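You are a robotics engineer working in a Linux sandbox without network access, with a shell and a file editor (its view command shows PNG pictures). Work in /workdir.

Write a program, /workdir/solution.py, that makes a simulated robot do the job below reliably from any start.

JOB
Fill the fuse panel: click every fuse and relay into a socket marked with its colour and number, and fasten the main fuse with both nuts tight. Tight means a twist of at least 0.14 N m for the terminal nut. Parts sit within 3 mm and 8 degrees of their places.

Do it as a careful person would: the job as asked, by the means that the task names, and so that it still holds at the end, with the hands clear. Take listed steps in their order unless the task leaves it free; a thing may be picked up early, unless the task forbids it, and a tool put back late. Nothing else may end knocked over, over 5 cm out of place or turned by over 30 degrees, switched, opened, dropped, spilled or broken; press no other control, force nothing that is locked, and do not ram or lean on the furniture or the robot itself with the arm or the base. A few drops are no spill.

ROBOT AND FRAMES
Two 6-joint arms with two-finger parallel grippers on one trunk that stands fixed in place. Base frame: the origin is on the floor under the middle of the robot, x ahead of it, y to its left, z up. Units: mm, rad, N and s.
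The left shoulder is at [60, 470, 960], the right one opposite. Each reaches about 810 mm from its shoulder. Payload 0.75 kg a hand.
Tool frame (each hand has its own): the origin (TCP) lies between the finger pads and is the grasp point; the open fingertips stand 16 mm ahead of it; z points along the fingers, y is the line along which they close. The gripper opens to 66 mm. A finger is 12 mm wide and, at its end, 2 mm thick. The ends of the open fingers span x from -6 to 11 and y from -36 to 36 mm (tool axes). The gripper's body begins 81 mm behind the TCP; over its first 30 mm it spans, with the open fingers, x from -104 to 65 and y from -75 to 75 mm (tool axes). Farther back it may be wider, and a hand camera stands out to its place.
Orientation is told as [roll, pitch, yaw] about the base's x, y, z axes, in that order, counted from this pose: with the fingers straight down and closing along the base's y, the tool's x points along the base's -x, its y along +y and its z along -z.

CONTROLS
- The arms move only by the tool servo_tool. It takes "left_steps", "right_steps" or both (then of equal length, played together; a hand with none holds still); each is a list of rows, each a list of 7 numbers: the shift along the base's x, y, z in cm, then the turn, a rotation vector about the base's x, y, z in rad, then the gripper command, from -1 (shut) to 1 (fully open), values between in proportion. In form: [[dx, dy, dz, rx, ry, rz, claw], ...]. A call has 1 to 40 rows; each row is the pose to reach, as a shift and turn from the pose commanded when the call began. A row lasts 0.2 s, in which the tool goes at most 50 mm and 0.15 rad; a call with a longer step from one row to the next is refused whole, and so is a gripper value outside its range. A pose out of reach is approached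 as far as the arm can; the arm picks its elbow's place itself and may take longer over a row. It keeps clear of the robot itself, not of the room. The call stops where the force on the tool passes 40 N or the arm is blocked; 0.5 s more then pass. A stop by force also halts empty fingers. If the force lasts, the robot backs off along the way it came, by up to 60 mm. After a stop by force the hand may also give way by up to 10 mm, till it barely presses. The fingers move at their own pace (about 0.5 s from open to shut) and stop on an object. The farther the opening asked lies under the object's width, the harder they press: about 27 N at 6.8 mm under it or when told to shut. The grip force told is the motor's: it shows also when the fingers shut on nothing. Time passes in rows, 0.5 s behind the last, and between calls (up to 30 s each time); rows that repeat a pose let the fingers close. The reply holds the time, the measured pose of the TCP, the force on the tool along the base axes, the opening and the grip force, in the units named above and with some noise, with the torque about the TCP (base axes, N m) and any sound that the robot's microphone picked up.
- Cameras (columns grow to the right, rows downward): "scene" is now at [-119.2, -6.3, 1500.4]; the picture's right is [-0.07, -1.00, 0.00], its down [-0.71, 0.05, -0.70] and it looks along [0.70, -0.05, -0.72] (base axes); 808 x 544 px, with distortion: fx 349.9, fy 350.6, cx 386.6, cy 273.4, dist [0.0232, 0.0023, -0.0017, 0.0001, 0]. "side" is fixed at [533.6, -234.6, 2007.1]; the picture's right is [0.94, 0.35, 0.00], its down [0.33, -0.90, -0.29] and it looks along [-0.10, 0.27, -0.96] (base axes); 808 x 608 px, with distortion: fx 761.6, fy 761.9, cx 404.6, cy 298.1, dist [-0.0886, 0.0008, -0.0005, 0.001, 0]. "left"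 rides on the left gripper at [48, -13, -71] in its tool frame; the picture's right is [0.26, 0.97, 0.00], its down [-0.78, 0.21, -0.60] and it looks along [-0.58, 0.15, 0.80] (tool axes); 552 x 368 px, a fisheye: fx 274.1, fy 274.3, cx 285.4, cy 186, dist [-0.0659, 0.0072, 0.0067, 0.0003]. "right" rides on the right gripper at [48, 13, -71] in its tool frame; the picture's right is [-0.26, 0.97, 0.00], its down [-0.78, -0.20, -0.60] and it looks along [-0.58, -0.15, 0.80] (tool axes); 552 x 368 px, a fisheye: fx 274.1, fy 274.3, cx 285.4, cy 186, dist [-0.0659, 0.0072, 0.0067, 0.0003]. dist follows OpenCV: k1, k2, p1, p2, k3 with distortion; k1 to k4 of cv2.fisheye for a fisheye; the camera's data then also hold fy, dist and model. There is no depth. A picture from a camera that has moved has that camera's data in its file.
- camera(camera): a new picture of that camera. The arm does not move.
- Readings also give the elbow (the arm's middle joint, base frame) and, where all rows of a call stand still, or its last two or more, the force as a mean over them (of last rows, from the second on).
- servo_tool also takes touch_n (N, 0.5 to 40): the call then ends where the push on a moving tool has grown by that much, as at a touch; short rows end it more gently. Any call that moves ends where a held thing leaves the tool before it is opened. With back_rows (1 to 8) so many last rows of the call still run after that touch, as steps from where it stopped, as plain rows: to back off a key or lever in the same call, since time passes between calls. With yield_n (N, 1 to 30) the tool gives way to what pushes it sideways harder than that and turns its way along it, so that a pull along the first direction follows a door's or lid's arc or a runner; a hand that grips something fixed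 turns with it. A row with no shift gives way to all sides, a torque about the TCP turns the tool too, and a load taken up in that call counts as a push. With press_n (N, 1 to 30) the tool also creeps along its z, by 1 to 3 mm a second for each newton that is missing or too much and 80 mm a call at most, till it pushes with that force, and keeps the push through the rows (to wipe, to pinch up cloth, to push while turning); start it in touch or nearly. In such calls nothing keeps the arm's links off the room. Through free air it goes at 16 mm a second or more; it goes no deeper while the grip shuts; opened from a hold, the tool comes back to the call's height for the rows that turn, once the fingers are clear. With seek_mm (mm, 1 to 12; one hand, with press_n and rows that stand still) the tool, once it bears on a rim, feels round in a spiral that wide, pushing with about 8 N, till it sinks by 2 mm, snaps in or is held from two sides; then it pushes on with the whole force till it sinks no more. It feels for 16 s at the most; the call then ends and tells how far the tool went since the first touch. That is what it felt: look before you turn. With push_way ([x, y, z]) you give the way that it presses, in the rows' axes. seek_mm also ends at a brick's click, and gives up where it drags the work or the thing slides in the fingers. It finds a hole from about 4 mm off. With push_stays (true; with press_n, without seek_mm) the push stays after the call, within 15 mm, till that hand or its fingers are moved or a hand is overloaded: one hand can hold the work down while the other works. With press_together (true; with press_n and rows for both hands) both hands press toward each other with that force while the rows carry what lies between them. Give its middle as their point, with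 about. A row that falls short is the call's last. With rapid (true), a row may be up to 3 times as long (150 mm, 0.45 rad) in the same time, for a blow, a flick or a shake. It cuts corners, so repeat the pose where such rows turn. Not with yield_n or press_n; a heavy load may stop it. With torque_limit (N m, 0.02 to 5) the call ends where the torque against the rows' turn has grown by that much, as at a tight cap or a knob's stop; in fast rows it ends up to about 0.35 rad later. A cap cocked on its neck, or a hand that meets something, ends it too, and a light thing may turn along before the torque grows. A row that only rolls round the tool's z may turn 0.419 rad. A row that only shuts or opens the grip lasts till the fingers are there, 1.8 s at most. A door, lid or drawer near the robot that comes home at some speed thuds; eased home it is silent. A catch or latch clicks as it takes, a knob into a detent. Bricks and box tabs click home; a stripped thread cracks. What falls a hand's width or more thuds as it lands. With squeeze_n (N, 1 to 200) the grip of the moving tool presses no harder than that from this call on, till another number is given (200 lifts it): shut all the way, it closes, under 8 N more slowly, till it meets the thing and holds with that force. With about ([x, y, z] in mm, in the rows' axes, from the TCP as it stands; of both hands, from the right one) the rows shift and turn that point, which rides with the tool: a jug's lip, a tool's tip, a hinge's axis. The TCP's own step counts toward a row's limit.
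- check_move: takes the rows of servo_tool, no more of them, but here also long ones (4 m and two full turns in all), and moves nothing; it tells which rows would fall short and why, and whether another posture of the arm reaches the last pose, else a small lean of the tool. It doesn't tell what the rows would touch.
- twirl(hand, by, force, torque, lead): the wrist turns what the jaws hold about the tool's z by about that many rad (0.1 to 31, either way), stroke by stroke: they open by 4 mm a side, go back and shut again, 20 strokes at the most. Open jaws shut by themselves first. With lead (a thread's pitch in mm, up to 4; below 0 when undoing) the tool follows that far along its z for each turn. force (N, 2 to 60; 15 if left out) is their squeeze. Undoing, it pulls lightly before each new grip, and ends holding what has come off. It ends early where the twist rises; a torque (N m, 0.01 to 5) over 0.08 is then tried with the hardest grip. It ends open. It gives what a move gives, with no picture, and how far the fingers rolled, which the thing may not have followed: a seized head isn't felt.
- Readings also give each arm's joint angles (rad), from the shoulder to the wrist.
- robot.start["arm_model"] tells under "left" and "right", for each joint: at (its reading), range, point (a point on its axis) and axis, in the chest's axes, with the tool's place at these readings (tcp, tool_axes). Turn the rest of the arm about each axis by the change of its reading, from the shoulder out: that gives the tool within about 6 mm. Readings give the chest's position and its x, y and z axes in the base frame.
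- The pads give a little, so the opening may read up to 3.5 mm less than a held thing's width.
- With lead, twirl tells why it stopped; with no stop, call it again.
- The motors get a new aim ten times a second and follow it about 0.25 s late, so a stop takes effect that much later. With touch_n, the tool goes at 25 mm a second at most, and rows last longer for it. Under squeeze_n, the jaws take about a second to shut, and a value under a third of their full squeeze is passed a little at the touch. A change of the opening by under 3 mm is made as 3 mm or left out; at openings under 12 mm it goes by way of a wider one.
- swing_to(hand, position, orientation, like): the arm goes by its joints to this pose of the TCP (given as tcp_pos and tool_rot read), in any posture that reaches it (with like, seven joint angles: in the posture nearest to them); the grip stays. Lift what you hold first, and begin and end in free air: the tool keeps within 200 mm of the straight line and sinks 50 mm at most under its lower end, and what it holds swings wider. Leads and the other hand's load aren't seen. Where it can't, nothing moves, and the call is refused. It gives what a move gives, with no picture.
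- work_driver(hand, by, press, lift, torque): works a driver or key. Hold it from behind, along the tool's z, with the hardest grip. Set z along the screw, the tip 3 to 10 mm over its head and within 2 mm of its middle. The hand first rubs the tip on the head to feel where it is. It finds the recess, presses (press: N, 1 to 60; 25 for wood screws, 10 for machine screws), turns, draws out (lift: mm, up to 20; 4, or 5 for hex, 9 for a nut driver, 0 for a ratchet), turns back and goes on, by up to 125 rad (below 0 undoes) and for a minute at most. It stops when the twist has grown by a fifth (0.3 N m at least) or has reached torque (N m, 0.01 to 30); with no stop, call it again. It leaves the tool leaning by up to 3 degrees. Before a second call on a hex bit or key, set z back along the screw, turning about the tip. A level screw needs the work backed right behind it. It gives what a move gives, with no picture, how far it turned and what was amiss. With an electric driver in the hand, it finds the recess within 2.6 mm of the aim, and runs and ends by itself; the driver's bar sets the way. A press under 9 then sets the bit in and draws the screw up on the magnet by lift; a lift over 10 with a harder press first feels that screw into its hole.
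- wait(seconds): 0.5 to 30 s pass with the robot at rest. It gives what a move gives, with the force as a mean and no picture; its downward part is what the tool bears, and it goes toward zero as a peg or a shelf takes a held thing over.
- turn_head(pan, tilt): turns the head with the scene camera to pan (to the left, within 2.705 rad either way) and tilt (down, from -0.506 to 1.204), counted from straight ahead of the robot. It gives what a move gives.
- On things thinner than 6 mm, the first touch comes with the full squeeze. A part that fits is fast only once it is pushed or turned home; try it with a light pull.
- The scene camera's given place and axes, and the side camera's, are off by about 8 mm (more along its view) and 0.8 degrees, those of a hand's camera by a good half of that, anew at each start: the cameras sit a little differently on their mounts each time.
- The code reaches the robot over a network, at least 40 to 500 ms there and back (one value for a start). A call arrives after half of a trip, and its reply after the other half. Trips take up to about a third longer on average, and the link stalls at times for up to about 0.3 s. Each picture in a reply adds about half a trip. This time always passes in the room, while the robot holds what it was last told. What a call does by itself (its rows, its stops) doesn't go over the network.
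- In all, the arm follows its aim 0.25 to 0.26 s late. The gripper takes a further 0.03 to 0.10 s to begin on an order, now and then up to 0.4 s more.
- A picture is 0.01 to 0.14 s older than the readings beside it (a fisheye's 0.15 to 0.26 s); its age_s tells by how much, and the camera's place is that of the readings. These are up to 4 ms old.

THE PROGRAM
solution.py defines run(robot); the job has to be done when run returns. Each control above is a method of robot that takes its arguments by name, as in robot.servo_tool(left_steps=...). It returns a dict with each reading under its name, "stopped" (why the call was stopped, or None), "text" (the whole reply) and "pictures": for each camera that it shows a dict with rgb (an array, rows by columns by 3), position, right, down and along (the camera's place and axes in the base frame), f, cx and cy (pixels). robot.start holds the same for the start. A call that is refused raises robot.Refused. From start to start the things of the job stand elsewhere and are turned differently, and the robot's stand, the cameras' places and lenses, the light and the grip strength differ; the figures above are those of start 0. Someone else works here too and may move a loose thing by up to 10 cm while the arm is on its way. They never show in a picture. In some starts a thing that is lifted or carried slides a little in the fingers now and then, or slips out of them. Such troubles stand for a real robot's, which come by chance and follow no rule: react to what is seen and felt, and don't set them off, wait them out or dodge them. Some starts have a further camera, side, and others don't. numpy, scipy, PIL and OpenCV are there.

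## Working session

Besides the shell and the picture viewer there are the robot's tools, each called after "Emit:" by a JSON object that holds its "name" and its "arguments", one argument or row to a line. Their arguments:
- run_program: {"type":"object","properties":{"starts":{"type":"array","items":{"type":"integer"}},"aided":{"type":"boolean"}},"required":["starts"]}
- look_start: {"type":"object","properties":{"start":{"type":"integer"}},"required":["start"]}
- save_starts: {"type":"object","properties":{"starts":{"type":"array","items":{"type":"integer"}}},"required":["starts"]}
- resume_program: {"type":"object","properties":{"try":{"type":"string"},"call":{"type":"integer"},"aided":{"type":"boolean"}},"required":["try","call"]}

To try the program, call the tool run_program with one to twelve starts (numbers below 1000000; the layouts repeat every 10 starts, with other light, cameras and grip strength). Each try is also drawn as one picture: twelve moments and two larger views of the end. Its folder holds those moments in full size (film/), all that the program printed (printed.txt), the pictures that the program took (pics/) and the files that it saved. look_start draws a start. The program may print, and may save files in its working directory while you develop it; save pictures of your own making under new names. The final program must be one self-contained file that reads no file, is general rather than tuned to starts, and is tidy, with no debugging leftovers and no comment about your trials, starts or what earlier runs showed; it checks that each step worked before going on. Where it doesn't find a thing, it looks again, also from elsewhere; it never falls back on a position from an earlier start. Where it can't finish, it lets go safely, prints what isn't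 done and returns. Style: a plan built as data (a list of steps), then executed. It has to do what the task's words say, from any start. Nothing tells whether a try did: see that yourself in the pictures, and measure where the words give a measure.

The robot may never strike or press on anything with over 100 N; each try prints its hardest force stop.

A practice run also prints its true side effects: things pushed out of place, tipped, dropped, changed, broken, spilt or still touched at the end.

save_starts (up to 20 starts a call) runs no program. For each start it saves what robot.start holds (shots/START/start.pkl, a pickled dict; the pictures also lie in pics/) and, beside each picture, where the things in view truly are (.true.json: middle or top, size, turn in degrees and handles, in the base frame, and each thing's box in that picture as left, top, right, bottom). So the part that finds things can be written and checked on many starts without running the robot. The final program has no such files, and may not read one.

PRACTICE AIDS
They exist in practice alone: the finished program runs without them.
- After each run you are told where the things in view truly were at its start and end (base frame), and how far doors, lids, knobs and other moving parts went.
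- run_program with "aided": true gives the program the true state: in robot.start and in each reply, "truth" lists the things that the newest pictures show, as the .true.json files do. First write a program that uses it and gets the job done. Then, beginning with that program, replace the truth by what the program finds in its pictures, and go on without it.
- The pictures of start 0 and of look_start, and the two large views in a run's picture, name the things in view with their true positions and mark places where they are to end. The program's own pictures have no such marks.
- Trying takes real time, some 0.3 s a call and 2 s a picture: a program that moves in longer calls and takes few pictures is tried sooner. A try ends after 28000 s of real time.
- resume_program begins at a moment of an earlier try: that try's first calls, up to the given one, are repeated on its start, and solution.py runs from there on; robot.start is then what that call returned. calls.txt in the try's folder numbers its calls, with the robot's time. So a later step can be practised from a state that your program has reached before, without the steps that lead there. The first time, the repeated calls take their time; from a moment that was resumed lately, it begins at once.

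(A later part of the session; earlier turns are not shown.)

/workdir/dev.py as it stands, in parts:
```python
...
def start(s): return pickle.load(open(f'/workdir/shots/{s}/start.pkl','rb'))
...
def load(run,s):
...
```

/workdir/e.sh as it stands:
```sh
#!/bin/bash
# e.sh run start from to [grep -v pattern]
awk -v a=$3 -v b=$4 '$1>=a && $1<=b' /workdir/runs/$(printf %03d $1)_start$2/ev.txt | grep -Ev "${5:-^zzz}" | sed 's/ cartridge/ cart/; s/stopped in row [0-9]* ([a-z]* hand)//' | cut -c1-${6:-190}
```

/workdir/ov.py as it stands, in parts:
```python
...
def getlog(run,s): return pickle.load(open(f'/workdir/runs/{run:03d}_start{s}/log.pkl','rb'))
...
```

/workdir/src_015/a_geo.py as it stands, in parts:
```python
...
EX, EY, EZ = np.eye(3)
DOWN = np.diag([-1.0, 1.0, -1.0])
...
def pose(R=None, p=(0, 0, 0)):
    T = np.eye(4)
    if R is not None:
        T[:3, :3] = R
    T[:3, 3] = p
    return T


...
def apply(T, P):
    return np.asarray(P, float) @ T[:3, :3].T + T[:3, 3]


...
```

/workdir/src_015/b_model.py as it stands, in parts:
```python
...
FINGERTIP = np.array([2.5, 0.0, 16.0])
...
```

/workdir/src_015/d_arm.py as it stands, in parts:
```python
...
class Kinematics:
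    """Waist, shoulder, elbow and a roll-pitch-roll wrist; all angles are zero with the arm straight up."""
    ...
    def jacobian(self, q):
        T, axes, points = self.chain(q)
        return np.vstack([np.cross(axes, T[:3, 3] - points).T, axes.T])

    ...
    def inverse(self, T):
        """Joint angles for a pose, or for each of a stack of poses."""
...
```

```bash
cd /workdir && python - <<'E'
from ov import *
L=getlog(15,30)
for m in L['V']:
    if m['n']>1040: print(m['n'],m['placed'],m['pf'][0],m['pf'][1],np.round(m['pf'][2][:3],1),np.round(m['q'],2))
E
python ov.py full 15 30 1047 1147 1237 1256; ls runs/015_start30/film
```

```text
1043 True 134 134 [ 0.2 -0.  -0.8] [0.68 0.96 0.99 0.33 0.65 2.64]
1047 True 143 146 [ 2.2 -0.9 -0.6] [ 0.56  1.16  0.57  0.76  1.15 -1.32]
1049 True 99 99 [-0.1 -0.1 -0.3] [ 0.55  1.18  0.6   0.77  1.12 -1.34]
1058 True 99 99 [ 0.   0.3 -0. ] [ 0.55  1.18  0.6   0.78  1.11 -1.35]
1067 True 95 97 [-0.1 -0.1 -0.1] [ 0.55  1.18  0.6   0.78  1.11 -1.35]
1076 True 93 94 [ 0.1  0.8 -0.6] [ 0.56  1.17  0.61  0.78  1.1  -1.35]
1085 True 91 94 [0.5 1.  0. ] [ 0.56  1.16  0.63  0.78  1.1  -1.35]
1094 True 90 90 [-0.5  0.1  0. ] [ 0.56  1.15  0.66  0.8   1.08 -1.37]
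1103 True 96 96 [-0.1  0.5 -0.3] [ 0.56  1.15  0.65  0.79  1.08 -1.36]
1112 True 92 92 [0.2 0.2 0.1] [ 0.56  1.16  0.65  0.79  1.08 -1.36]
1121 True 91 92 [ 0.6  0.5 -0. ] [ 0.56  1.15  0.66  0.79  1.07 -1.36]
1130 True 87 90 [0.1 0.7 0.1] [ 0.56  1.15  0.67  0.79  1.07 -1.36]
1139 True 86 89 [ 0.1 -0.1 -0.3] [ 0.56  1.14  0.69  0.8   1.06 -1.37]
1148 True 85 85 [ 0.2  1.5 -0.3] [ 0.56  1.14  0.69  0.8   1.06 -1.37]
1157 True 90 91 [-0.5 -0.1  0.3] [ 0.56  1.13  0.7   0.8   1.05 -1.38]
1166 True 87 88 [ 0.7  1.  -0.5] [ 0.56  1.13  0.7   0.8   1.05 -1.38]
1175 True 85 89 [-0.   0.2  0.3] [ 0.56  1.13  0.71  0.8   1.04 -1.37]
1184 True 85 86 [0.1 0.5 0.2] [ 0.56  1.13  0.72  0.8   1.04 -1.38]
1193 True 90 92 [-0.5  0.9 -0. ] [ 0.56  1.13  0.72  0.8   1.04 -1.38]
1202 True 85 86 [ 0.3  0.3 -0.4] [ 0.56  1.12  0.73  0.8   1.03 -1.37]
1211 True 84 89 [ 0.3  1.4 -0.9] [ 0.56  1.12  0.74  0.81  1.02 -1.38]
1220 True 88 88 [0.7 1.3 0.4] [ 0.57  1.1   0.77  0.81  1.01 -1.38]
1229 True 89 89 [-0.2 -0.  -0.1] [ 0.56  1.1   0.77  0.81  1.01 -1.38]
1238 True 82 84 [ 1.7  2.9 -1.5] [ 0.56  1.1   0.78  0.81  1.   -1.39]
1247 True 83 85 [ 0.8  0.5 -2.1] [ 0.56  1.08  0.81  0.81  0.99 -1.39]
1256 True 75 78 [ 2.9  3.8 -2.1] [ 0.56  1.09  0.8   0.81  1.02 -1.41]
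1268 False 12 103 [ 1.6  4.3 -0.7] [ 0.55  1.25  0.42  0.76  1.27 -1.35]
1270 False 9 82 [-0.9  6.5 -3. ] [ 0.55  1.25  0.44  0.78  1.24 -1.38]
1276 False 18 118 [-5.1 -1.6 -0.9] [ 0.56  1.17  0.58  0.77  1.13 -1.31]
1278 False 21 114 [-4.4 -0.7 -4.5] [ 0.56  1.17  0.6   0.79  1.1  -1.35]
00_0s.png
01_66s.png
02_143s.png
03_243s.png
04_432s.png
05_692s.png
06_958s.png
07_1265s.png
08_1562s.png
09_1925s.png
10_2376s.png
11_2838s.pngTraceback (most recent call last):
  File "/workdir/ov.py", line 26, in <module>
    run,s=int(sys.argv[2]),int(sys.argv[3]); V=views(run,s,[int(x) for x in sys.argv[4:]])
                                               ~~~~~^^^^^^^^^^^^^^^^^^^^^^^^^^^^^^^^^^^^^^
  File "/workdir/ov.py", line 12, in views
    L=getlog(run,s); M={m['n']:m for m in L['V']}; return [getview(run,s,M[n]) for n in ns]
                                                                         ~^^^
KeyError: 1147
```

View /workdir/runs/015_start30/film.png

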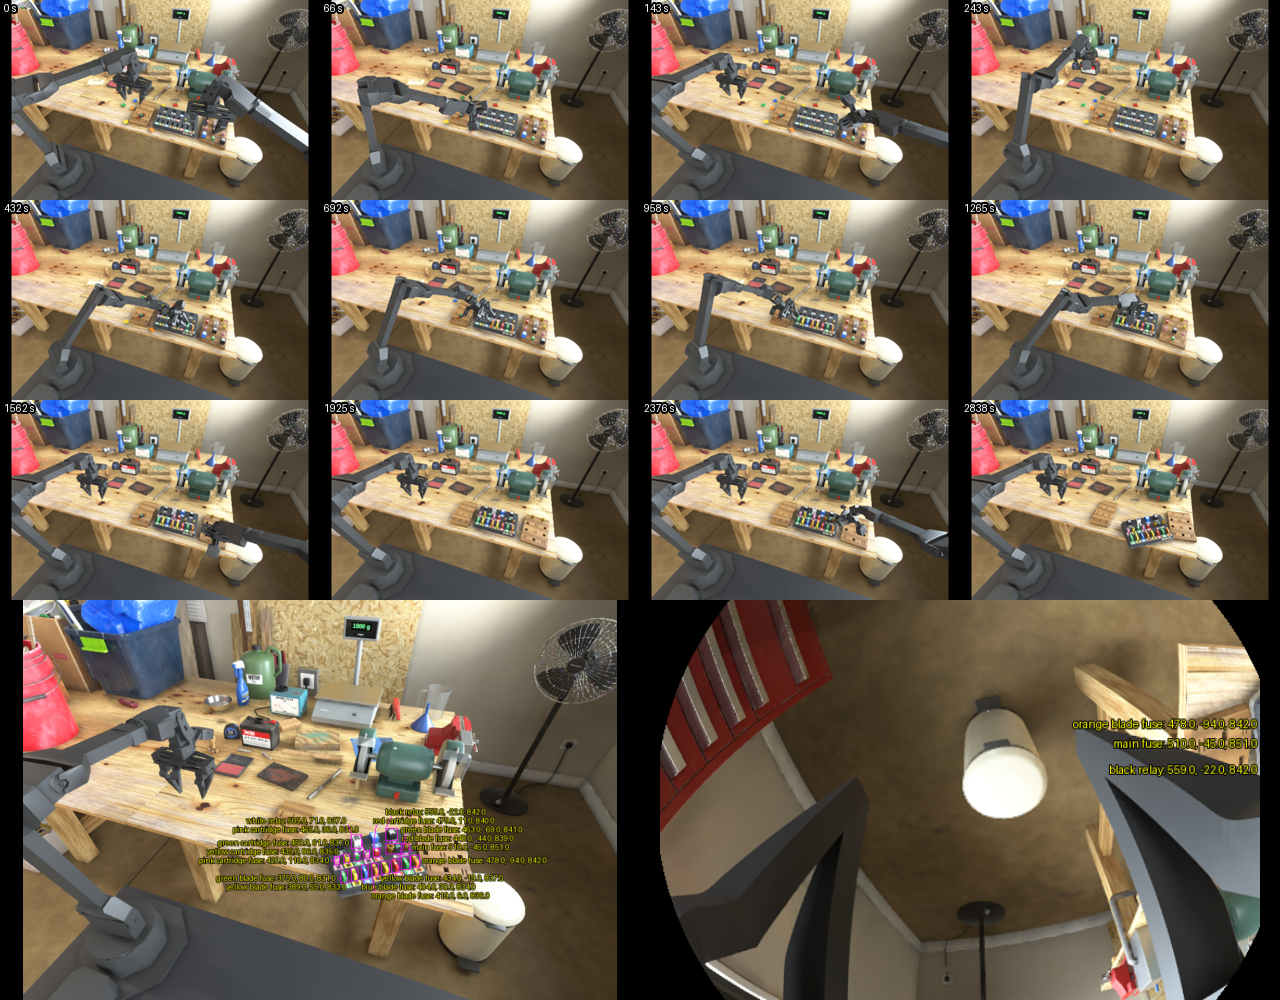

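```bash
cd /workdir && python - <<'E'
from ov import *
import pickle,io
L=getlog(15,30)
st=pickle.load(open(glob.glob('shots/0/start.pkl')[0],'rb'))
kin=Kinematics(st['arm_model']['right'],np.array(st['chest position']))
print(np.round(kin.limits,2),kin.links,kin.shoulder)
for c in L['log']:
    if c['n'] in (1051,1052,1053,1096,1097,1098,1150,1151,1152,1181,1182,1183,1253,1254,1255,1258,1259,1260,1262):
        r=c['r']
        if 'right_tcp_pos' not in r: continue
        R = Rotation.from_euler("xyz", r["right_tool_rot"]).as_matrix() @ DOWN
        T=pose(R,r['right_tcp_pos']); q=kin.inverse(T); J=kin.jacobian(q); J[:3]/=1000
        w=np.r_[r['right_contact_force'],r['right_moment']]
        print(c['n'],r['right_opening'],np.round(q,2),'w',w,'tau',np.round(J.T@w,2),np.round(r['right_joint angles'],2),r['right_elbow'])
E
```

```text
[[-3.05  3.05]
 [-1.62  1.42]
 [-0.16  2.91]
 [-3.05  3.05]
 [-1.83  2.2 ]
 [-3.05  3.05]] [305.86040934 299.89231401 199.67463534] [  60.1 -469.8  960.1]
1051 18.6 [ 0.82  0.94  1.08 -0.53  0.49  0.82] w [-4.2  -7.2   1.7   0.16 -0.03  0.08] tau [-1.47 -0.45  1.44 -0.01  1.05  0.03] [ 0.83  0.74  0.    1.27 -0.54  0.49  0.82] [227.1, -288.9, 1141.0]
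1052 30.6 [ 0.83  0.94  1.07 -0.54  0.5   0.83] w [-2.6  -2.8   0.6  -0.08  0.07 -0.09] tau [-0.27  0.09  0.93  0.09  0.65  0.04] [ 0.83  0.74  0.    1.27 -0.53  0.5   0.82] [227.1, -288.9, 1141.0]
1053 30.6 [ 0.55  1.17  0.61  0.78  1.1  -1.35] w [-14.6   -8.3    0.1    0.03   0.05  -0.12] tau [ 2.34  1.42  3.45 -0.29  3.13  0.12] [ 0.55  0.97  0.    0.81  0.78  1.1  -1.35] [300.1, -322.9, 1079.1]
1096 18.6 [ 0.83  0.94  1.08 -0.56  0.5   0.86] w [ -7.5  -10.3    1.8    0.16   0.     0.09] tau [-1.46 -0.03  2.7   0.14  1.7   0.03] [ 0.83  0.74  0.    1.27 -0.56  0.5   0.86] [226.9, -287.8, 1139.9]
1097 30.6 [ 0.84  0.94  1.07 -0.56  0.51  0.86] w [-7.3  -9.2   2.1   0.12 -0.01  0.03] tau [-1.05 -0.29  2.34  0.16  1.53  0.05] [ 0.84  0.75  0.    1.26 -0.56  0.51  0.86] [225.9, -286.1, 1138.8]
1098 30.6 [ 0.55  1.16  0.64  0.79  1.08 -1.36] w [-13.9   -8.6    0.7    0.05   0.04  -0.11] tau [ 1.93  1.04  3.22 -0.3   2.98  0.1 ] [ 0.55  0.96  0.    0.84  0.79  1.08 -1.36] [299.3, -321.8, 1081.9]
1150 18.6 [ 0.84  0.95  1.07 -0.59  0.53  0.91] w [-12.5  -17.4    6.6    0.1    0.06   0.12] tau [-2.55 -2.09  3.35  0.04  2.79 -0.01] [ 0.84  0.75  0.    1.27 -0.59  0.53  0.9 ] [226.0, -285.0, 1138.9]
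1151 29.9 [ 0.83  0.95  1.07 -0.6   0.53  0.91] w [ -6.4  -12.3    4.6   -0.14   0.08  -0.06] tau [-3.07 -1.42  2.11 -0.2   2.16 -0.02] [ 0.83  0.75  0.    1.26 -0.6   0.53  0.91] [227.0, -286.0, 1138.0]
1152 30.6 [ 0.55  1.14  0.69  0.8   1.06 -1.38] w [-13.6   -8.4    2.     0.04   0.01   0.  ] tau [ 2.    0.19  2.78 -0.23  2.92  0.  ] [ 0.56  0.95  0.    0.88  0.79  1.06 -1.38] [296.1, -323.0, 1087.1]
1181 18.6 [ 0.85  0.95  1.08 -0.62  0.54  0.95] w [-13.1  -18.6    7.3    0.16   0.06   0.11] tau [-2.83 -2.4   3.45  0.08  2.96  0.03] [ 0.85  0.75  0.    1.27 -0.62  0.54  0.95] [224.9, -284.0, 1138.1]
1182 29.4 [ 0.84  0.95  1.07 -0.62  0.54  0.95] w [ -7.5  -14.2    4.9   -0.14   0.1   -0.15] tau [-3.56 -1.36  2.63 -0.13  2.59  0.05] [ 0.84  0.75  0.    1.26 -0.62  0.54  0.95] [226.2, -285.0, 1138.0]
1183 30.6 [ 0.56  1.13  0.72  0.8   1.04 -1.38] w [-13.1   -8.4    1.7    0.08  -0.06  -0.02] tau [ 1.78  0.31  2.8  -0.31  2.75 -0.03] [ 0.56  0.94  0.    0.91  0.8   1.04 -1.38] [294.9, -322.9, 1089.9]
1253 18.4 [ 0.84  0.94  1.08 -0.63  0.55  0.95] w [-12.3  -21.7    7.     0.03   0.04   0.2 ] tau [-4.59 -1.96  4.16 -0.22  3.6  -0.12] [ 0.84  0.74  0.    1.28 -0.62  0.55  0.95] [224.0, -285.0, 1140.1]
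1254 29.0 [ 0.84  0.94  1.08 -0.63  0.55  0.95] w [-12.2  -20.3    9.6    0.12   0.11   0.42] tau [-3.84 -3.73  2.83 -0.32  3.02 -0.22] [ 0.84  0.75  0.    1.28 -0.63  0.56  0.95] [225.0, -285.8, 1139.9]
1255 31.5 [ 0.56  1.09  0.79  0.81  1.02 -1.41] w [-13.1   -7.3    1.1    0.09   0.06  -0.11] tau [ 2.18  0.74  3.15 -0.22  2.74  0.12] [ 0.56  0.9   0.    0.99  0.81  1.02 -1.41] [291.0, -327.0, 1100.9]
1258 18.4 [ 0.84  0.93  1.11 -0.61  0.53  0.93] w [-16.8  -26.4   11.    -0.03  -0.03   0.18] tau [-4.83 -3.75  4.6  -0.31  4.29 -0.16] [ 0.84  0.73  0.    1.3  -0.61  0.53  0.92] [223.1, -288.0, 1143.2]
1259 28.3 [ 0.84  0.93  1.1  -0.61  0.54  0.92] w [-18.2  -29.3   11.     0.17   0.05   0.28] tau [-5.6  -3.52  5.38 -0.2   4.73 -0.1 ] [ 0.84  0.74  0.    1.3  -0.61  0.55  0.92] [223.9, -288.0, 1143.1]
1260 31.5 [ 0.55  1.08  0.81  0.82  1.03 -1.45] w [-12.7   -6.1    2.3    0.05   0.06  -0.13] tau [ 2.51 -0.07  2.56 -0.01  2.61  0.13] [ 0.55  0.89  0.    1.01  0.82  1.03 -1.44] [290.0, -329.0, 1103.9]
1262 19.1 [ 0.84  0.92  1.12 -0.62  0.54  0.91] w [-0.4   0.    3.2   0.4   0.06  0.52] tau [ 0.69 -2.23 -1.4  -0.09 -0.8  -0.14] [ 0.84  0.73  0.    1.31 -0.61  0.54  0.91] [223.0, -289.1, 1144.9]
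```

View /workdir/runs/015_start30/film/10_2376s.png

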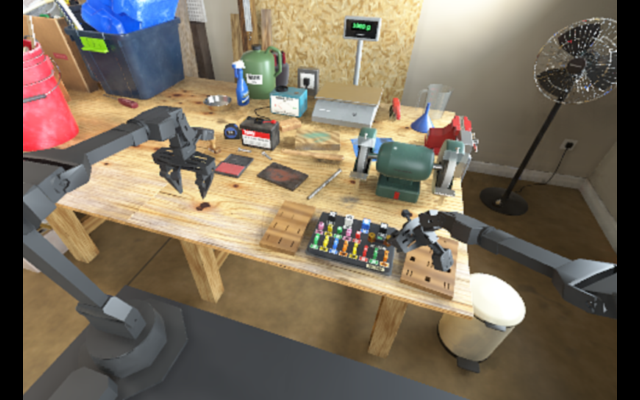

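```bash
cd /workdir && cat > t54.py <<'E'
from ov import *
run,s,a,b=map(int,sys.argv[1:5]); L=getlog(run,s); prev=None; row=[]
for c in L['log']:
    if a<=c['n']<=b and c['name']=='servo_tool':
        r=c['r']; h='left' if 'left_steps' in c['args'] else 'right'; st=np.array(c['args'][h+'_steps'])
        T=pose(Rotation.from_euler("xyz", r[h+"_tool_rot"]).as_matrix() @ DOWN,r[h+'_tcp_pos']); p=apply(T,FINGERTIP-2*EZ)
        tag=('shut' if st[-1,6]==-1 else 'open') if len(st)==2 else ('fwd' if st[-1,6]==-1 else 'back')
        row.append('%s %s y%.2f'%(tag,','.join('%.1f'%x for x in p),r[h+'_tool_rot'][2])+(' F'+','.join('%.0f'%x for x in r[h+'_contact_force']) if tag in('fwd',) else ''))
        if tag=='back': print(c['n'],' | '.join(row)); row=[]
E
python t54.py 15 30 1048 1262 | awk 'NR%2==1'; python ov.py full 15 30 1049 1256
```

```text
1048 back 535.5,-22.4,860.1 y1.62
1057 shut 537.3,-23.4,862.1 y1.62 | fwd 537.3,-28.4,854.1 y0.37 F-7,-10,3 | open 536.8,-28.3,853.2 y0.38 | back 535.9,-21.3,860.6 y1.62
1066 shut 536.8,-22.1,860.3 y1.62 | fwd 538.0,-28.0,852.0 y0.37 F-5,-8,2 | open 536.4,-27.7,850.9 y0.37 | back 535.2,-21.0,860.8 y1.61
1075 shut 536.6,-22.1,859.1 y1.61 | fwd 537.6,-28.5,850.9 y0.37 F-7,-8,2 | open 537.0,-27.5,851.3 y0.38 | back 535.8,-20.7,859.2 y1.61
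1084 shut 535.7,-21.1,858.3 y1.62 | fwd 538.0,-28.3,850.7 y0.38 F-2,-6,-1 | open 534.8,-27.7,849.6 y0.38 | back 535.2,-21.5,859.5 y1.61
1093 shut 535.5,-22.6,858.1 y1.61 | fwd 536.9,-28.4,850.0 y0.36 F-6,-8,1 | open 535.2,-26.4,850.2 y0.37 | back 533.1,-22.1,857.5 y1.60
1102 shut 535.1,-21.9,858.3 y1.61 | fwd 537.1,-28.5,850.1 y0.36 F-5,-9,1 | open 534.5,-26.4,849.9 y0.37 | back 532.7,-20.2,858.8 y1.61
1111 shut 534.8,-23.4,857.4 y1.60 | fwd 535.8,-29.1,848.8 y0.36 F-9,-11,2 | open 535.7,-26.9,849.9 y0.36 | back 532.6,-21.0,857.6 y1.60
1120 shut 534.5,-22.2,859.0 y1.61 | fwd 536.5,-28.7,850.6 y0.36 F-5,-8,1 | open 534.4,-25.9,850.8 y0.37 | back 532.2,-21.3,858.0 y1.60
1129 shut 533.8,-23.0,856.9 y1.60 | fwd 535.6,-29.2,848.2 y0.36 F-10,-13,4 | open 533.7,-25.6,847.1 y0.36 | back 532.5,-22.5,857.0 y1.59
1138 shut 533.5,-23.3,856.3 y1.60 | fwd 535.3,-29.5,847.8 y0.35 F-11,-13,3 | open 532.6,-24.8,847.5 y0.36 | back 531.4,-22.8,855.6 y1.60
1147 shut 532.9,-22.6,856.4 y1.60 | fwd 535.5,-29.3,847.9 y0.35 F-11,-13,5 | open 538.8,-30.1,849.0 y0.35 | back 530.9,-22.6,855.0 y1.60
1156 shut 532.4,-23.7,856.1 y1.60 | fwd 535.1,-29.5,847.4 y0.34 F-12,-18,7 | open 537.9,-31.2,847.5 y0.35 | back 529.3,-23.1,856.0 y1.60
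1165 shut 531.8,-22.5,854.6 y1.60 | fwd 534.7,-29.5,846.2 y0.34 F-12,-17,6 | open 537.5,-33.1,845.9 y0.33 | back 530.3,-22.7,855.1 y1.59
1174 shut 531.1,-24.0,855.6 y1.59 | fwd 533.3,-30.0,846.9 y0.33 F-13,-19,6 | open 534.2,-30.3,846.5 y0.34 | back 530.2,-24.0,855.2 y1.59
1183 shut 531.0,-24.4,853.8 y1.59 | fwd 532.6,-30.4,845.3 y0.33 F-13,-19,7 | open 536.9,-32.2,845.9 y0.32 | back 528.7,-23.4,853.7 y1.59
1192 shut 530.4,-23.5,853.5 y1.59 | fwd 536.8,-28.7,845.5 y0.34 F-7,-14,4 | open 540.0,-33.2,845.2 y0.33 | back 529.3,-23.1,854.0 y1.59
1201 shut 529.7,-23.5,853.8 y1.58 | fwd 537.6,-28.2,845.9 y0.33 F-6,-14,4 | open 540.9,-33.0,845.8 y0.32 | back 527.3,-22.4,853.4 y1.58
1210 shut 528.5,-23.0,854.3 y1.58 | fwd 537.1,-28.5,846.4 y0.33 F-5,-14,2 | open 539.8,-32.4,845.9 y0.31 | back 527.9,-23.8,853.1 y1.58
1219 shut 527.7,-25.0,853.7 y1.57 | fwd 535.4,-29.1,845.9 y0.32 F-7,-14,4 | open 538.7,-33.1,845.7 y0.31 | back 526.2,-24.2,853.7 y1.57
1228 shut 527.0,-24.5,853.5 y1.57 | fwd 535.3,-29.2,845.1 y0.31 F-10,-17,5 | open 537.4,-32.8,844.5 y0.31 | back 525.1,-25.0,853.2 y1.57
1237 shut 526.5,-24.6,854.8 y1.58 | fwd 535.8,-29.0,846.7 y0.32 F-7,-16,5 | open 538.3,-33.0,846.2 y0.31 | back 526.3,-25.9,853.1 y1.57
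1246 shut 524.5,-27.2,853.8 y1.57 | fwd 534.3,-31.0,845.6 y0.31 F-11,-20,7 | open 536.1,-34.9,845.6 y0.31 | back 522.7,-27.6,852.8 y1.56
1255 shut 522.9,-28.8,855.0 y1.59 | fwd 533.1,-33.8,846.6 y0.33 F-12,-22,7 | open 535.4,-37.4,846.4 y0.33 | back 521.7,-29.4,853.5 y1.59
```

View /workdir/v/o.png

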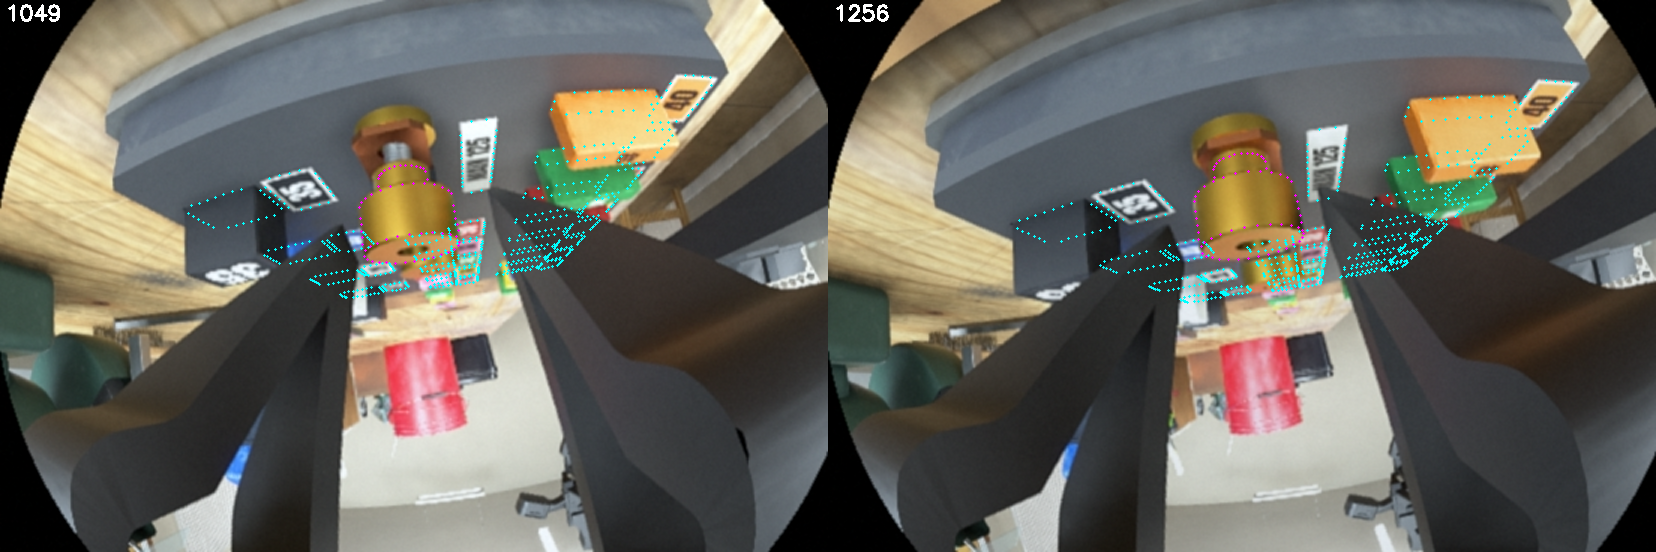

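```bash
cd /workdir && ./e.sh 15 34 595 900 'probe|stroke z' 175 | head -90
```

```text
596 1457 gauge pink cart 34/40 d1.6 n1 -0.0,0.2,0.3 0.0,0.5,0.1 op 13.8 panel 115/115 -0.2,-0.2,0.2
598 1469 HEARD snap
599 1470 press pink cart lean19h az96 0.1,0.8,12.3 0.2,-0.2,0.0 => -1.1,-1.0,-0.2 -1.0,-1.8,0.6 CLICK  F 2,0,2 sank
599 1470 release pink cart 6.2,106.7,-11.2 -1.0,-1.8,0.6 F -1.7,1.0,-0.9
601 1474 STEP put the main fuse on its studs
601 1474 pick black main left 17 89,162,-3 lean19l az160 sl74 -> 5,-73,3 lean18l az90 last
603 1478 track black main 70/121 -2.2,0.6,1.6 0.0,0.1,0.2 
605 1480 TRACKFAIL black main 68/119 -0.4,0.4,-1.1 0.1,0.3,0.5 
605 1480 undetected black main 0.89
605 1480 FIND black main 87,163,-2
609 1488 stock 2 ['10,-224', '-4,210'] []
609 1488 found 87,163,-5 0.01,0.00,1.00 True
609 1488 pick black main left 17 87,163,-5 lean18l az161 sl73 -> 5,-73,3 lean18l az90 last
611 1494 track black main 69/121 -0.1,-0.0,-0.1 0.1,0.4,-0.4 panel 31/31 -0.5,0.5,0.5
613 1495 track black main 76/116 -0.2,-0.3,1.1 0.1,0.5,0.1 
615 1499 grip op 15.9 F 33.0 88.0,163.1,-3.2
617 1501 gauge black main 62/89 d-0.3 n1 -0.8,-0.1,-0.6 -0.1,0.2,0.0 op 15.9 panel 31/31 -0.4,-0.1,0.3
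620 1506 gauge black main 51/82 d-0.3 n1 0.1,0.1,-0.0 -0.0,0.3,-0.2 op 15.9 panel 89/89 -0.7,0.2,-0.3
623 1528 press black main lean19l az90 0.1,-0.4,12.9 -0.1,0.1,-0.2 => 1.7,-2.1,-0.2 -0.7,-0.0,0.3   F -7,5,7 
624 1528 gauge black main 48/72 d-1.1 n1 -0.3,-0.1,-0.4 0.0,0.6,-0.1 op 15.9 panel 69/69 0.0,0.5,0.1
624 1528 release black main 5.9,-74.1,3.0 0.1,0.0,90.3 F -4.9,3.4,-0.9
626 1532 STEP fasten nut 1
626 1532 pick brass nut right 20 89,-265,-0 lean42h az-108 sl56 -> 5,-48,13 lean42h az-105 last
629 1540 track brass nut 37/46 -2.3,-1.5,-1.2 0.1,0.0,0.1 
631 1542 track brass nut 35/48 -0.2,-0.0,-1.4 0.0,0.0,0.0 
632 1544 TROUBLE the fingers do not get down to the brass nut
632 1544 BACKOFF op 37.8
634 1547 pick brass nut right 20 86,-267,-3 lean42h az-108 sl55 -> 5,-48,13 lean42h az-105 last
636 1548 track brass nut 39/47 0.3,0.6,-0.7 0.1,-0.0,-0.1 
638 1550 track brass nut 32/49 -0.1,0.2,-0.5 0.1,-0.0,-0.0 
640 1554 grip op 18.6 F 33.2 85.0,-265.9,-4.7
642 1556 gauge brass nut 38/43 d-2.9 n1 -0.1,0.0,-2.1 -0.0,0.0,-0.0 op 18.6 
645 1560 gauge brass nut 39/43 d-1.6 n1 0.0,0.0,-0.3 -0.0,-0.1,-0.0 op 18.6 panel 191/191 -0.1,0.2,0.2
648 1582 press brass nut lean47h az-110 -1.0,-1.4,8.0 -0.0,-0.3,0.1 => -1.4,0.7,-2.4 4.2,-2.1,-3.8   F 4,-3,9 
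649 1582 gauge brass nut 35/43 d1.4 n1 0.3,-0.3,0.5 -0.1,0.0,-0.1 op 18.6 panel 190/190 0.1,-0.1,-0.2
649 1582 release brass nut 5.9,-46.3,10.9 4.5,-1.7,-18.6 F 1.0,-0.5,0.6
651 1586 strokes left lean23l az-0 13 31
820 1932 grip op 18.4 F 33.2 4.1,-47.5,12.5
821 1935 STOP : the torque grew by the amount asked; the commanded pose is now the measured one
822 1936 TROUBLE the left arm was stopped: : the torque grew by the amount asked; the commanded pose is now the measured one
825 1942 grip op 18.4 F 33.0 4.0,-47.7,12.6
826 1945 STOP : the torque grew by the amount asked; the commanded pose is now the measured one
827 1946 TROUBLE the left arm was stopped: : the torque grew by the amount asked; the commanded pose is now the measured one
830 1951 grip op 18.4 F 32.9 4.3,-47.6,13.0
834 1962 grip op 18.4 F 32.7 4.1,-47.6,12.7
838 1973 grip op 18.4 F 32.8 4.0,-47.8,12.8
842 1984 STEP fasten nut 2
842 1984 pick brass nut right 20 97,-206,0 lean33h az-122 sl50 -> 5,-98,13 lean33h az-105 last
845 1992 track brass nut 38/44 -1.0,-1.5,-1.0 0.0,0.0,-1.2 panel 33/33 -0.7,-0.1,-0.2
847 1994 track brass nut 39/44 0.4,-0.2,-0.5 -0.1,-0.0,0.0 
849 1998 grip op 18.6 F 32.9 95.6,-207.6,-1.7
851 2000 gauge brass nut 26/35 d0.8 n1 -1.4,-0.2,-0.1 0.0,0.1,0.0 op 18.6 panel 34/34 -0.0,0.4,-0.1
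852 2008 STOP : the held thing left the tool; the commanded pose is now the measured one
853 2009 TROUBLE the right arm was stopped: : the held thing left the tool; the commanded pose is now the measured one
853 2009 BACKOFF op 0.0
855 2012 FIND brass nut 43,-144,35
859 2018 TRACKFAIL brass nut 13/55 -0.9,6.9,-0.0 0.0,0.0,0.0 panel 92/92 -0.0,0.3,0.3
859 2018 undetected brass nut 0.82
859 2018 detect brass nut 1.11,0.82,0.76 77,-145,-20 0.00,1.00,0.00
859 2018 stock 2 ['-4,210', '8,-223'] []
859 2018 found 77,-145,-20 0.00,1.00,0.00 True
859 2018 DRAG brass nut 77,-145,-20
859 2018 dragplan 3.5 lean38l az-154 59,-12,0 sl40
861 2027 track brass nut 58/85 0.3,0.6,-0.6 0.0,-0.0,-1.8 
864 2035 FIND brass nut 118,-152,-21
868 2043 TRACKFAIL brass nut 45/159 -13.9,-5.9,-1.4 -0.0,0.0,-7.5 
868 2043 undetected brass nut 0.71
868 2043 detect brass nut 1.00,0.72,0.71 75,-140,-19 -0.00,1.00,-0.00
868 2043 stock 2 ['-4,210', '8,-224'] []
868 2043 found 75,-140,-19 -0.00,1.00,-0.00 True
868 2043 dragged 75,-140,-19
868 2043 DRAG brass nut 75,-140,-19
868 2043 dragplan 3.3 lean40l az-160 59,-12,0 sl41
870 2053 track brass nut 57/83 0.8,0.8,-1.2 0.0,-0.0,0.4 
873 2061 FIND brass nut 115,-145,-20
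877 2068 TRACKFAIL brass nut 43/169 -8.9,-10.6,-1.7 0.0,-0.0,1.8 
877 2068 undetected brass nut 0.67
877 2068 detect brass nut 1.01,0.72,0.67 76,-141,-19 -0.00,1.00,0.00
877 2068 stock 2 ['-4,210', '8,-224'] []
877 2068 found 76,-141,-19 -0.00,1.00,0.00 True
877 2068 dragged 76,-141,-19
877 2068 DRAG brass nut 76,-141,-19
877 2068 dragplan 3.2 lean40l az-160 59,-12,0 sl41
879 2080 track brass nut 50/85 -1.6,-2.1,1.0 0.0,-0.0,1.4 
882 2088 FIND brass nut 114,-149,-18
886 2096 TRACKFAIL brass nut 43/160 -14.3,-9.9,0.4 -0.0,0.1,1.3 
886 2096 undetected brass nut 0.74
886 2096 detect brass nut 1.02,0.74,0.72 76,-139,-20 -0.00,1.00,-0.00
886 2096 stock 2 ['-4,210', '8,-224'] []
886 2096 found 76,-139,-20 -0.00,1.00,-0.00 True
```

```bash
cd /workdir && python - <<'E'
from ov import *
L=getlog(15,34)
print([m['n'] for m in L['V'] if 848<m['n']<880])
E
python ov.py full 15 34 851 857 861 870
```

```text
[851, 857, 859, 861, 866, 868, 870, 875, 877, 879]
```

View /workdir/v/o.png

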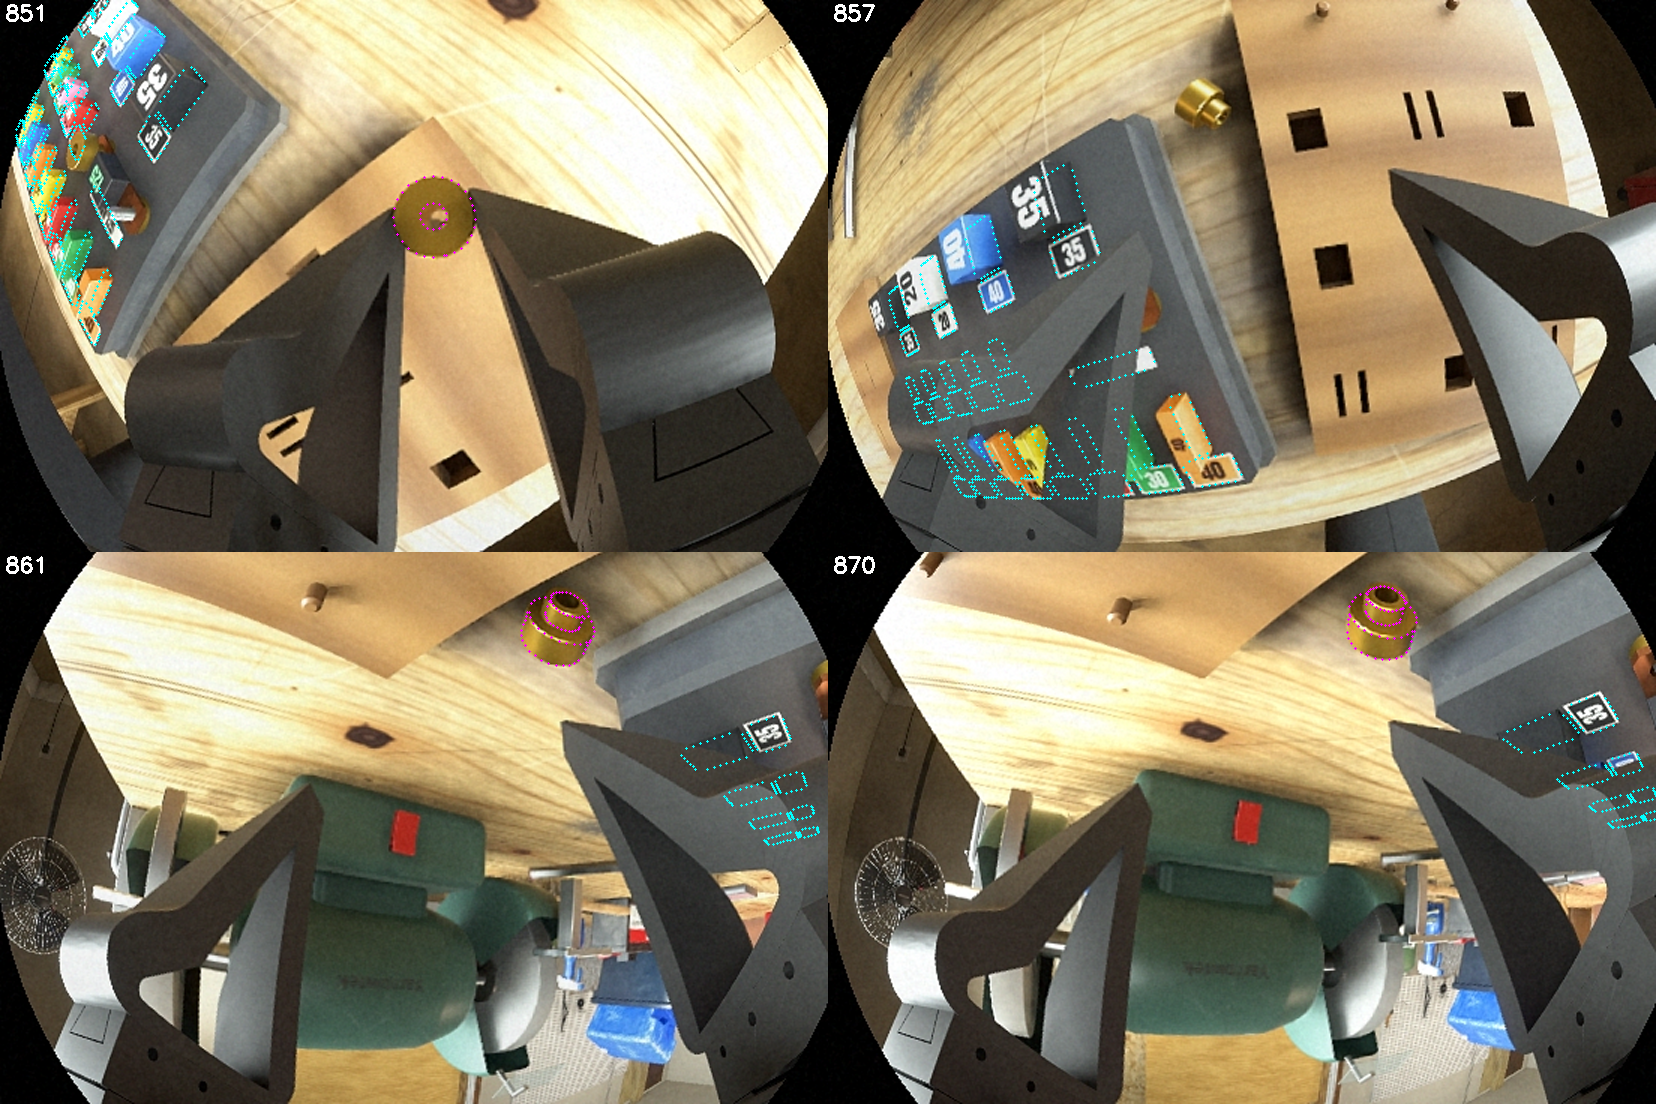

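```bash
cd /workdir && ./e.sh 15 33 305 330 'stock' 150 | head -40; echo ....; ./e.sh 15 33 361 480 'stock|track ' 170 | head -70
```

```text
305 798 STEP click a blade into socket 2
305 798 DRAG yellow blade 126,72,-24
305 798 dragplan 6.4 lean47l az138 -6,60,0 sl8
307 806 track yellow blade 33/39 -3.1,0.7,-2.3 -0.1,0.1,-0.8 panel 58/95 2.0,2.6,7.3
310 815 FIND yellow blade 119,110,-27
315 832 TRACKFAIL yellow blade 15/138 0.3,-2.3,-0.2 0.0,0.0,-1.2 panel 228/232 0.5,0.1,0.7
315 832 detect yellow blade 1.25 126,74,-25 0.00,1.00,0.00
315 832 found 126,74,-25 0.00,1.00,0.00 True
315 832 dragged 126,74,-25
315 832 DRAG yellow blade 126,74,-25
315 832 dragplan 6.9 lean47l az139 -6,60,0 sl3
317 843 track yellow blade 51/63 -1.0,0.3,0.1 0.0,-0.1,-1.8 panel 55/76 0.0,0.4,1.0
320 851 FIND yellow blade 119,111,-25
325 868 TRACKFAIL yellow blade 13/167 -0.6,-2.0,-0.1 -0.0,-0.0,0.8 panel 226/231 0.3,0.1,0.5
325 868 detect yellow blade 1.21 124,78,-25 0.00,1.00,0.00
325 868 found 124,78,-25 0.00,1.00,0.00 True
325 868 dragged 124,78,-25
325 868 DRAG yellow blade 124,78,-25
325 868 dragplan 57.5 lean45l az144 -15,48,0 sl6
325 868 TROUBLE the fingers cannot get at the yellow blade
325 868 BACKOFF op 65.7
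327 875 FAILED click a blade into socket 2 the fingers cannot get at the yellow blade
327 875 STEP click a blade into socket 1
327 875 pick green blade left 34 -41,290,-25 lean3h az75 sl70 -> -35,221,-7 lean3h az120 
329 878 track green blade 64/90 -0.1,0.8,-0.8 -0.2,0.0,0.2 
....
361 952 STEP click a relay into socket 17
361 952 pick black relay right 34 -84,-283,1 lean51l az-133 sl25 -> 59,-77,-3 lean51l az-130 last
368 966 grip op 31.5 F 32.6 -85.7,-282.5,0.1
370 968 gauge black relay 46/83 d-0.0 n10 1.4,0.0,0.6 0.1,-0.1,-0.6 op 31.5 
373 974 gauge black relay 43/83 d-0.1 n10 0.0,-0.0,-0.0 -0.1,-0.1,-0.2 op 31.5 panel 180/206 0.2,0.3,0.2
376 983 press black relay lean55l az-131 1.0,0.7,17.9 0.2,-0.4,-0.0 => 5.0,5.6,5.9 3.1,-3.3,-0.6   F -6,-4,0 sank
378 988 press black relay lean59l az-132 5.0,5.6,5.9 3.1,-3.3,-0.6 => 12.9,15.7,5.9 5.6,-6.6,-1.1  plain F -11,-6,20 
380 1007 press black relay lean63l az-133 12.9,15.7,5.9 5.6,-6.6,-1.1 => 18.2,20.3,6.7 7.6,-9.7,-1.6   F -10,-7,16 
380 1007 LIFTOFF black relay
382 1009 gauge black relay 42/85 d-8.5 n10 1.2,0.5,-8.7 -2.5,49.7,0.1 op 31.7 panel 134/170 -0.3,0.2,-0.1
382 1009 ASIDE black relay
382 1009 put black relay 27,-112,16 lean62l az-118
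385 1014 gauge black relay 44/87 d0.1 n10 0.1,0.1,0.0 -0.0,0.2,-0.1 op 31.7 panel 144/173 0.1,-0.1,-0.1
386 1018 release black relay 27.2,-112.6,13.6 -32.3,21.0,14.7 F 0.2,1.6,2.1
388 1021 DRAG black relay 30,-106,25
388 1021 dragplan 6.8 lean38h az-161 -7,-7,0 sl39
390 1031 TRACKFAIL black relay 38/113 -1.1,-8.2,-0.6 -0.1,0.1,-4.3 panel 170/200 -0.3,0.8,0.7
390 1031 undetected black relay 
390 1031 FIND black relay 30,-106,25
394 1035 TRACKFAIL black relay 50/223 -10.3,-2.1,-0.8 0.1,-0.1,-7.5 panel 163/207 0.1,0.7,-0.1
394 1035 undetected black relay 
394 1035 undetected black relay 
411 1068 undetected black relay 
411 1068 undetected black relay 
468 1178 undetected black relay 0.44,0.44,0.33
468 1178 undetected black relay 0.50,0.44,0.41
```

```bash
cd /workdir && ./e.sh 15 33 694 905 'stock|track |gauge|BACKOFF|LIFTOFF' 165 | head -60; echo; grep -h -A22 "STEP click a relay into socket 17" runs/014_start23/ev.txt | grep -v "track \|gauge" | cut -c1-165 | head -24
```

```text
694 1691 FAILED click a relay into socket 17 the black relay is not to be found
694 1691 STEP click a relay into socket 16
694 1691 pick blue relay right 22 -80,-188,1 lean15h az177 sl74 -> -109,-105,-18 lean15h az-165 
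701 1704 grip op 20.9 F 33.6 -78.8,-188.7,4.0
703 1706 put blue relay -109,-105,-18 lean14h az-164
708 1714 release blue relay -109.2,-103.3,-16.4 0.1,-0.1,14.9 F -1.1,-0.4,9.9
710 1717 pick blue relay left 34 -109,-103,-6 lean45h az145 sl18 -> 59,-23,-3 lean45h az130 last
717 1736 TROUBLE the fingers do not get down to the blue relay
719 1739 pick blue relay left 34 -111,-100,-5 lean41h az146 sl28 -> 59,-23,-3 lean42h az130 last
726 1748 grip op 31.9 F 33.2 -110.1,-97.6,-4.6
735 1785 press blue relay lean42h az129 -0.4,2.2,14.7 0.3,0.3,0.3 => 3.2,-0.7,3.3 0.3,-0.3,-1.1   F -8,7,2 sank
737 1789 press blue relay lean45h az129 3.2,-0.7,3.3 0.3,-0.3,-1.1 => 8.0,-6.5,6.4 -2.4,-2.1,-0.9  plain F -6,6,22 
739 1808 press blue relay lean43h az136 8.0,-6.5,6.4 -2.4,-2.1,-0.9 => 7.8,-6.3,3.8 -0.1,-2.2,3.9   F -6,6,9 
741 1810 put blue relay 30,105,12 lean58h az-168
747 1828 release blue relay 30.8,105.3,13.8 0.4,-0.4,-119.9 F 0.6,-1.8,5.5
749 1831 pick blue relay left 34 31,105,24 lean42h az-170 sl50 -> 59,-23,-3 lean42h az130 last
755 1838 TROUBLE the fingers do not get down to the blue relay
757 1841 pick blue relay left 34 31,104,25 lean44h az-170 sl50 -> 59,-23,-3 lean45h az130 last
762 1847 TROUBLE the fingers do not get down to the blue relay
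764 1850 pick blue relay left 34 31,104,25 lean44h az-170 sl50 -> 59,-23,-3 lean45h az130 last
770 1857 grip op 31.9 F 32.9 29.6,107.2,26.9
779 1893 press blue relay lean47h az129 0.6,1.8,15.8 0.3,0.2,-0.0 => 4.6,-1.5,11.2 -2.1,-2.2,-2.0   F -11,7,13 
787 1906 press blue relay lean43h az132 -1.0,4.5,10.4 0.6,0.6,0.2 => 3.0,-0.2,3.8 0.4,2.0,1.7   F 10,-9,4 sank
789 1910 press blue relay lean46h az132 3.0,-0.2,3.8 0.4,2.0,1.7 => 7.0,-4.5,2.9 -1.9,0.7,2.1  plain F -9,6,23 
791 1929 press blue relay lean45h az136 7.0,-4.5,2.9 -1.9,0.7,2.1 => 6.2,-0.2,7.9 -0.5,0.6,5.0   F 7,-5,12 
793 1931 put blue relay -43,242,1 lean56h az103
798 1941 release blue relay -39.6,244.2,3.5 -0.0,-0.6,-29.5 F -0.1,-0.6,5.7
800 1944 pick blue relay left 34 -40,244,13 lean45h az100 sl87 -> 59,-23,-3 lean45h az130 last
806 1951 grip op 31.5 F 33.1 -38.9,243.0,18.3
814 1974 press blue relay lean46h az130 0.7,2.6,16.1 0.3,0.4,0.1 => 3.1,-0.4,3.4 -0.1,-0.6,0.6   F -0,-0,2 sank
816 1978 press blue relay lean49h az131 3.1,-0.4,3.4 -0.1,-0.6,0.6 => 9.4,-5.2,9.9 -1.9,-3.2,0.3  plain F -8,5,22 
818 1980 put blue relay -16,75,12 lean58h az-168
824 1997 release blue relay -15.3,74.3,14.3 -0.4,-0.5,59.8 F 0.1,2.0,3.8
826 2000 pick blue relay left 34 -15,74,24 lean42h az-170 sl56 -> 59,-23,-3 lean42h az130 last
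831 2007 TROUBLE the fingers do not get down to the blue relay
833 2009 pick blue relay left 34 -15,73,25 lean41h az-169 sl55 -> 59,-23,-3 lean42h az130 last
839 2017 grip op 31.9 F 32.9 -15.2,76.5,26.8
848 2053 press blue relay lean45h az132 0.5,1.6,17.2 -0.0,-0.2,0.3 => 1.7,-0.9,11.0 -1.8,-1.9,1.1   F 14,-8,9 
856 2080 press blue relay lean46h az135 0.6,1.6,15.4 0.1,0.3,0.4 => 3.8,-1.1,3.1 -2.8,-1.9,3.2   F -10,8,11 
858 2084 press blue relay lean48h az135 3.8,-1.1,3.1 -2.8,-1.9,3.2 => 8.5,-5.0,8.0 -4.8,-3.5,3.7  plain F -10,5,22 
860 2103 press blue relay lean47h az136 8.5,-5.0,8.0 -4.8,-3.5,3.7 => 20.8,-14.8,1.2 -3.5,-3.5,4.2   F -15,13,1 sank
868 2126 press blue relay lean41h az131 -3.8,4.6,6.3 0.6,0.8,0.2 => 0.8,1.2,-4.6 1.1,1.2,-1.0   F 8,-6,-0 sank
870 2131 press blue relay lean45h az132 0.8,1.2,-4.6 1.1,1.2,-1.0 => 8.7,-5.0,1.7 -1.2,-1.9,-0.6  plain F 0,-1,23 
872 2147 press blue relay lean45h az134 8.7,-5.0,1.7 -1.2,-1.9,-0.6 => 12.5,-5.2,0.3 -1.1,-3.2,0.0   F 14,-9,11 
880 2173 press blue relay lean37h az133 1.5,0.2,14.1 0.3,0.3,0.3 => -5.4,7.4,-5.1 4.2,3.2,0.5   F -10,6,9 
882 2177 press blue relay lean42h az134 -5.4,7.4,-5.1 4.2,3.2,0.5 => 5.4,-0.7,-4.3 0.8,-0.3,1.2  plain F -10,8,20 
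884 2183 press blue relay lean43h az139 5.4,-0.7,-4.3 0.8,-0.3,1.2 => 16.7,3.7,-4.7 0.5,-1.7,5.3   F -12,11,8 
892 2202 press blue relay lean44h az129 -5.1,8.3,-0.3 1.1,1.3,0.3 => -11.6,-0.4,0.8 -1.1,-1.8,-3.5   F 3,-2,15 
894 2206 press blue relay lean48h az129 -11.6,-0.4,0.8 -1.1,-1.8,-3.5 => -4.9,-6.6,10.5 -3.5,-4.3,-3.5  plain F -6,4,23 
896 2208 put blue relay -43,242,1 lean39h az93
900 2217 release blue relay -41.8,243.4,1.6 0.2,-0.2,90.2 F 0.1,0.3,2.9
902 2220 pick blue relay left 34 -42,243,13 lean45h az-140 sl81 -> 59,-23,-3 lean45h az130 last
904 2229 TROUBLE the fingers do not get down to the blue relay
```

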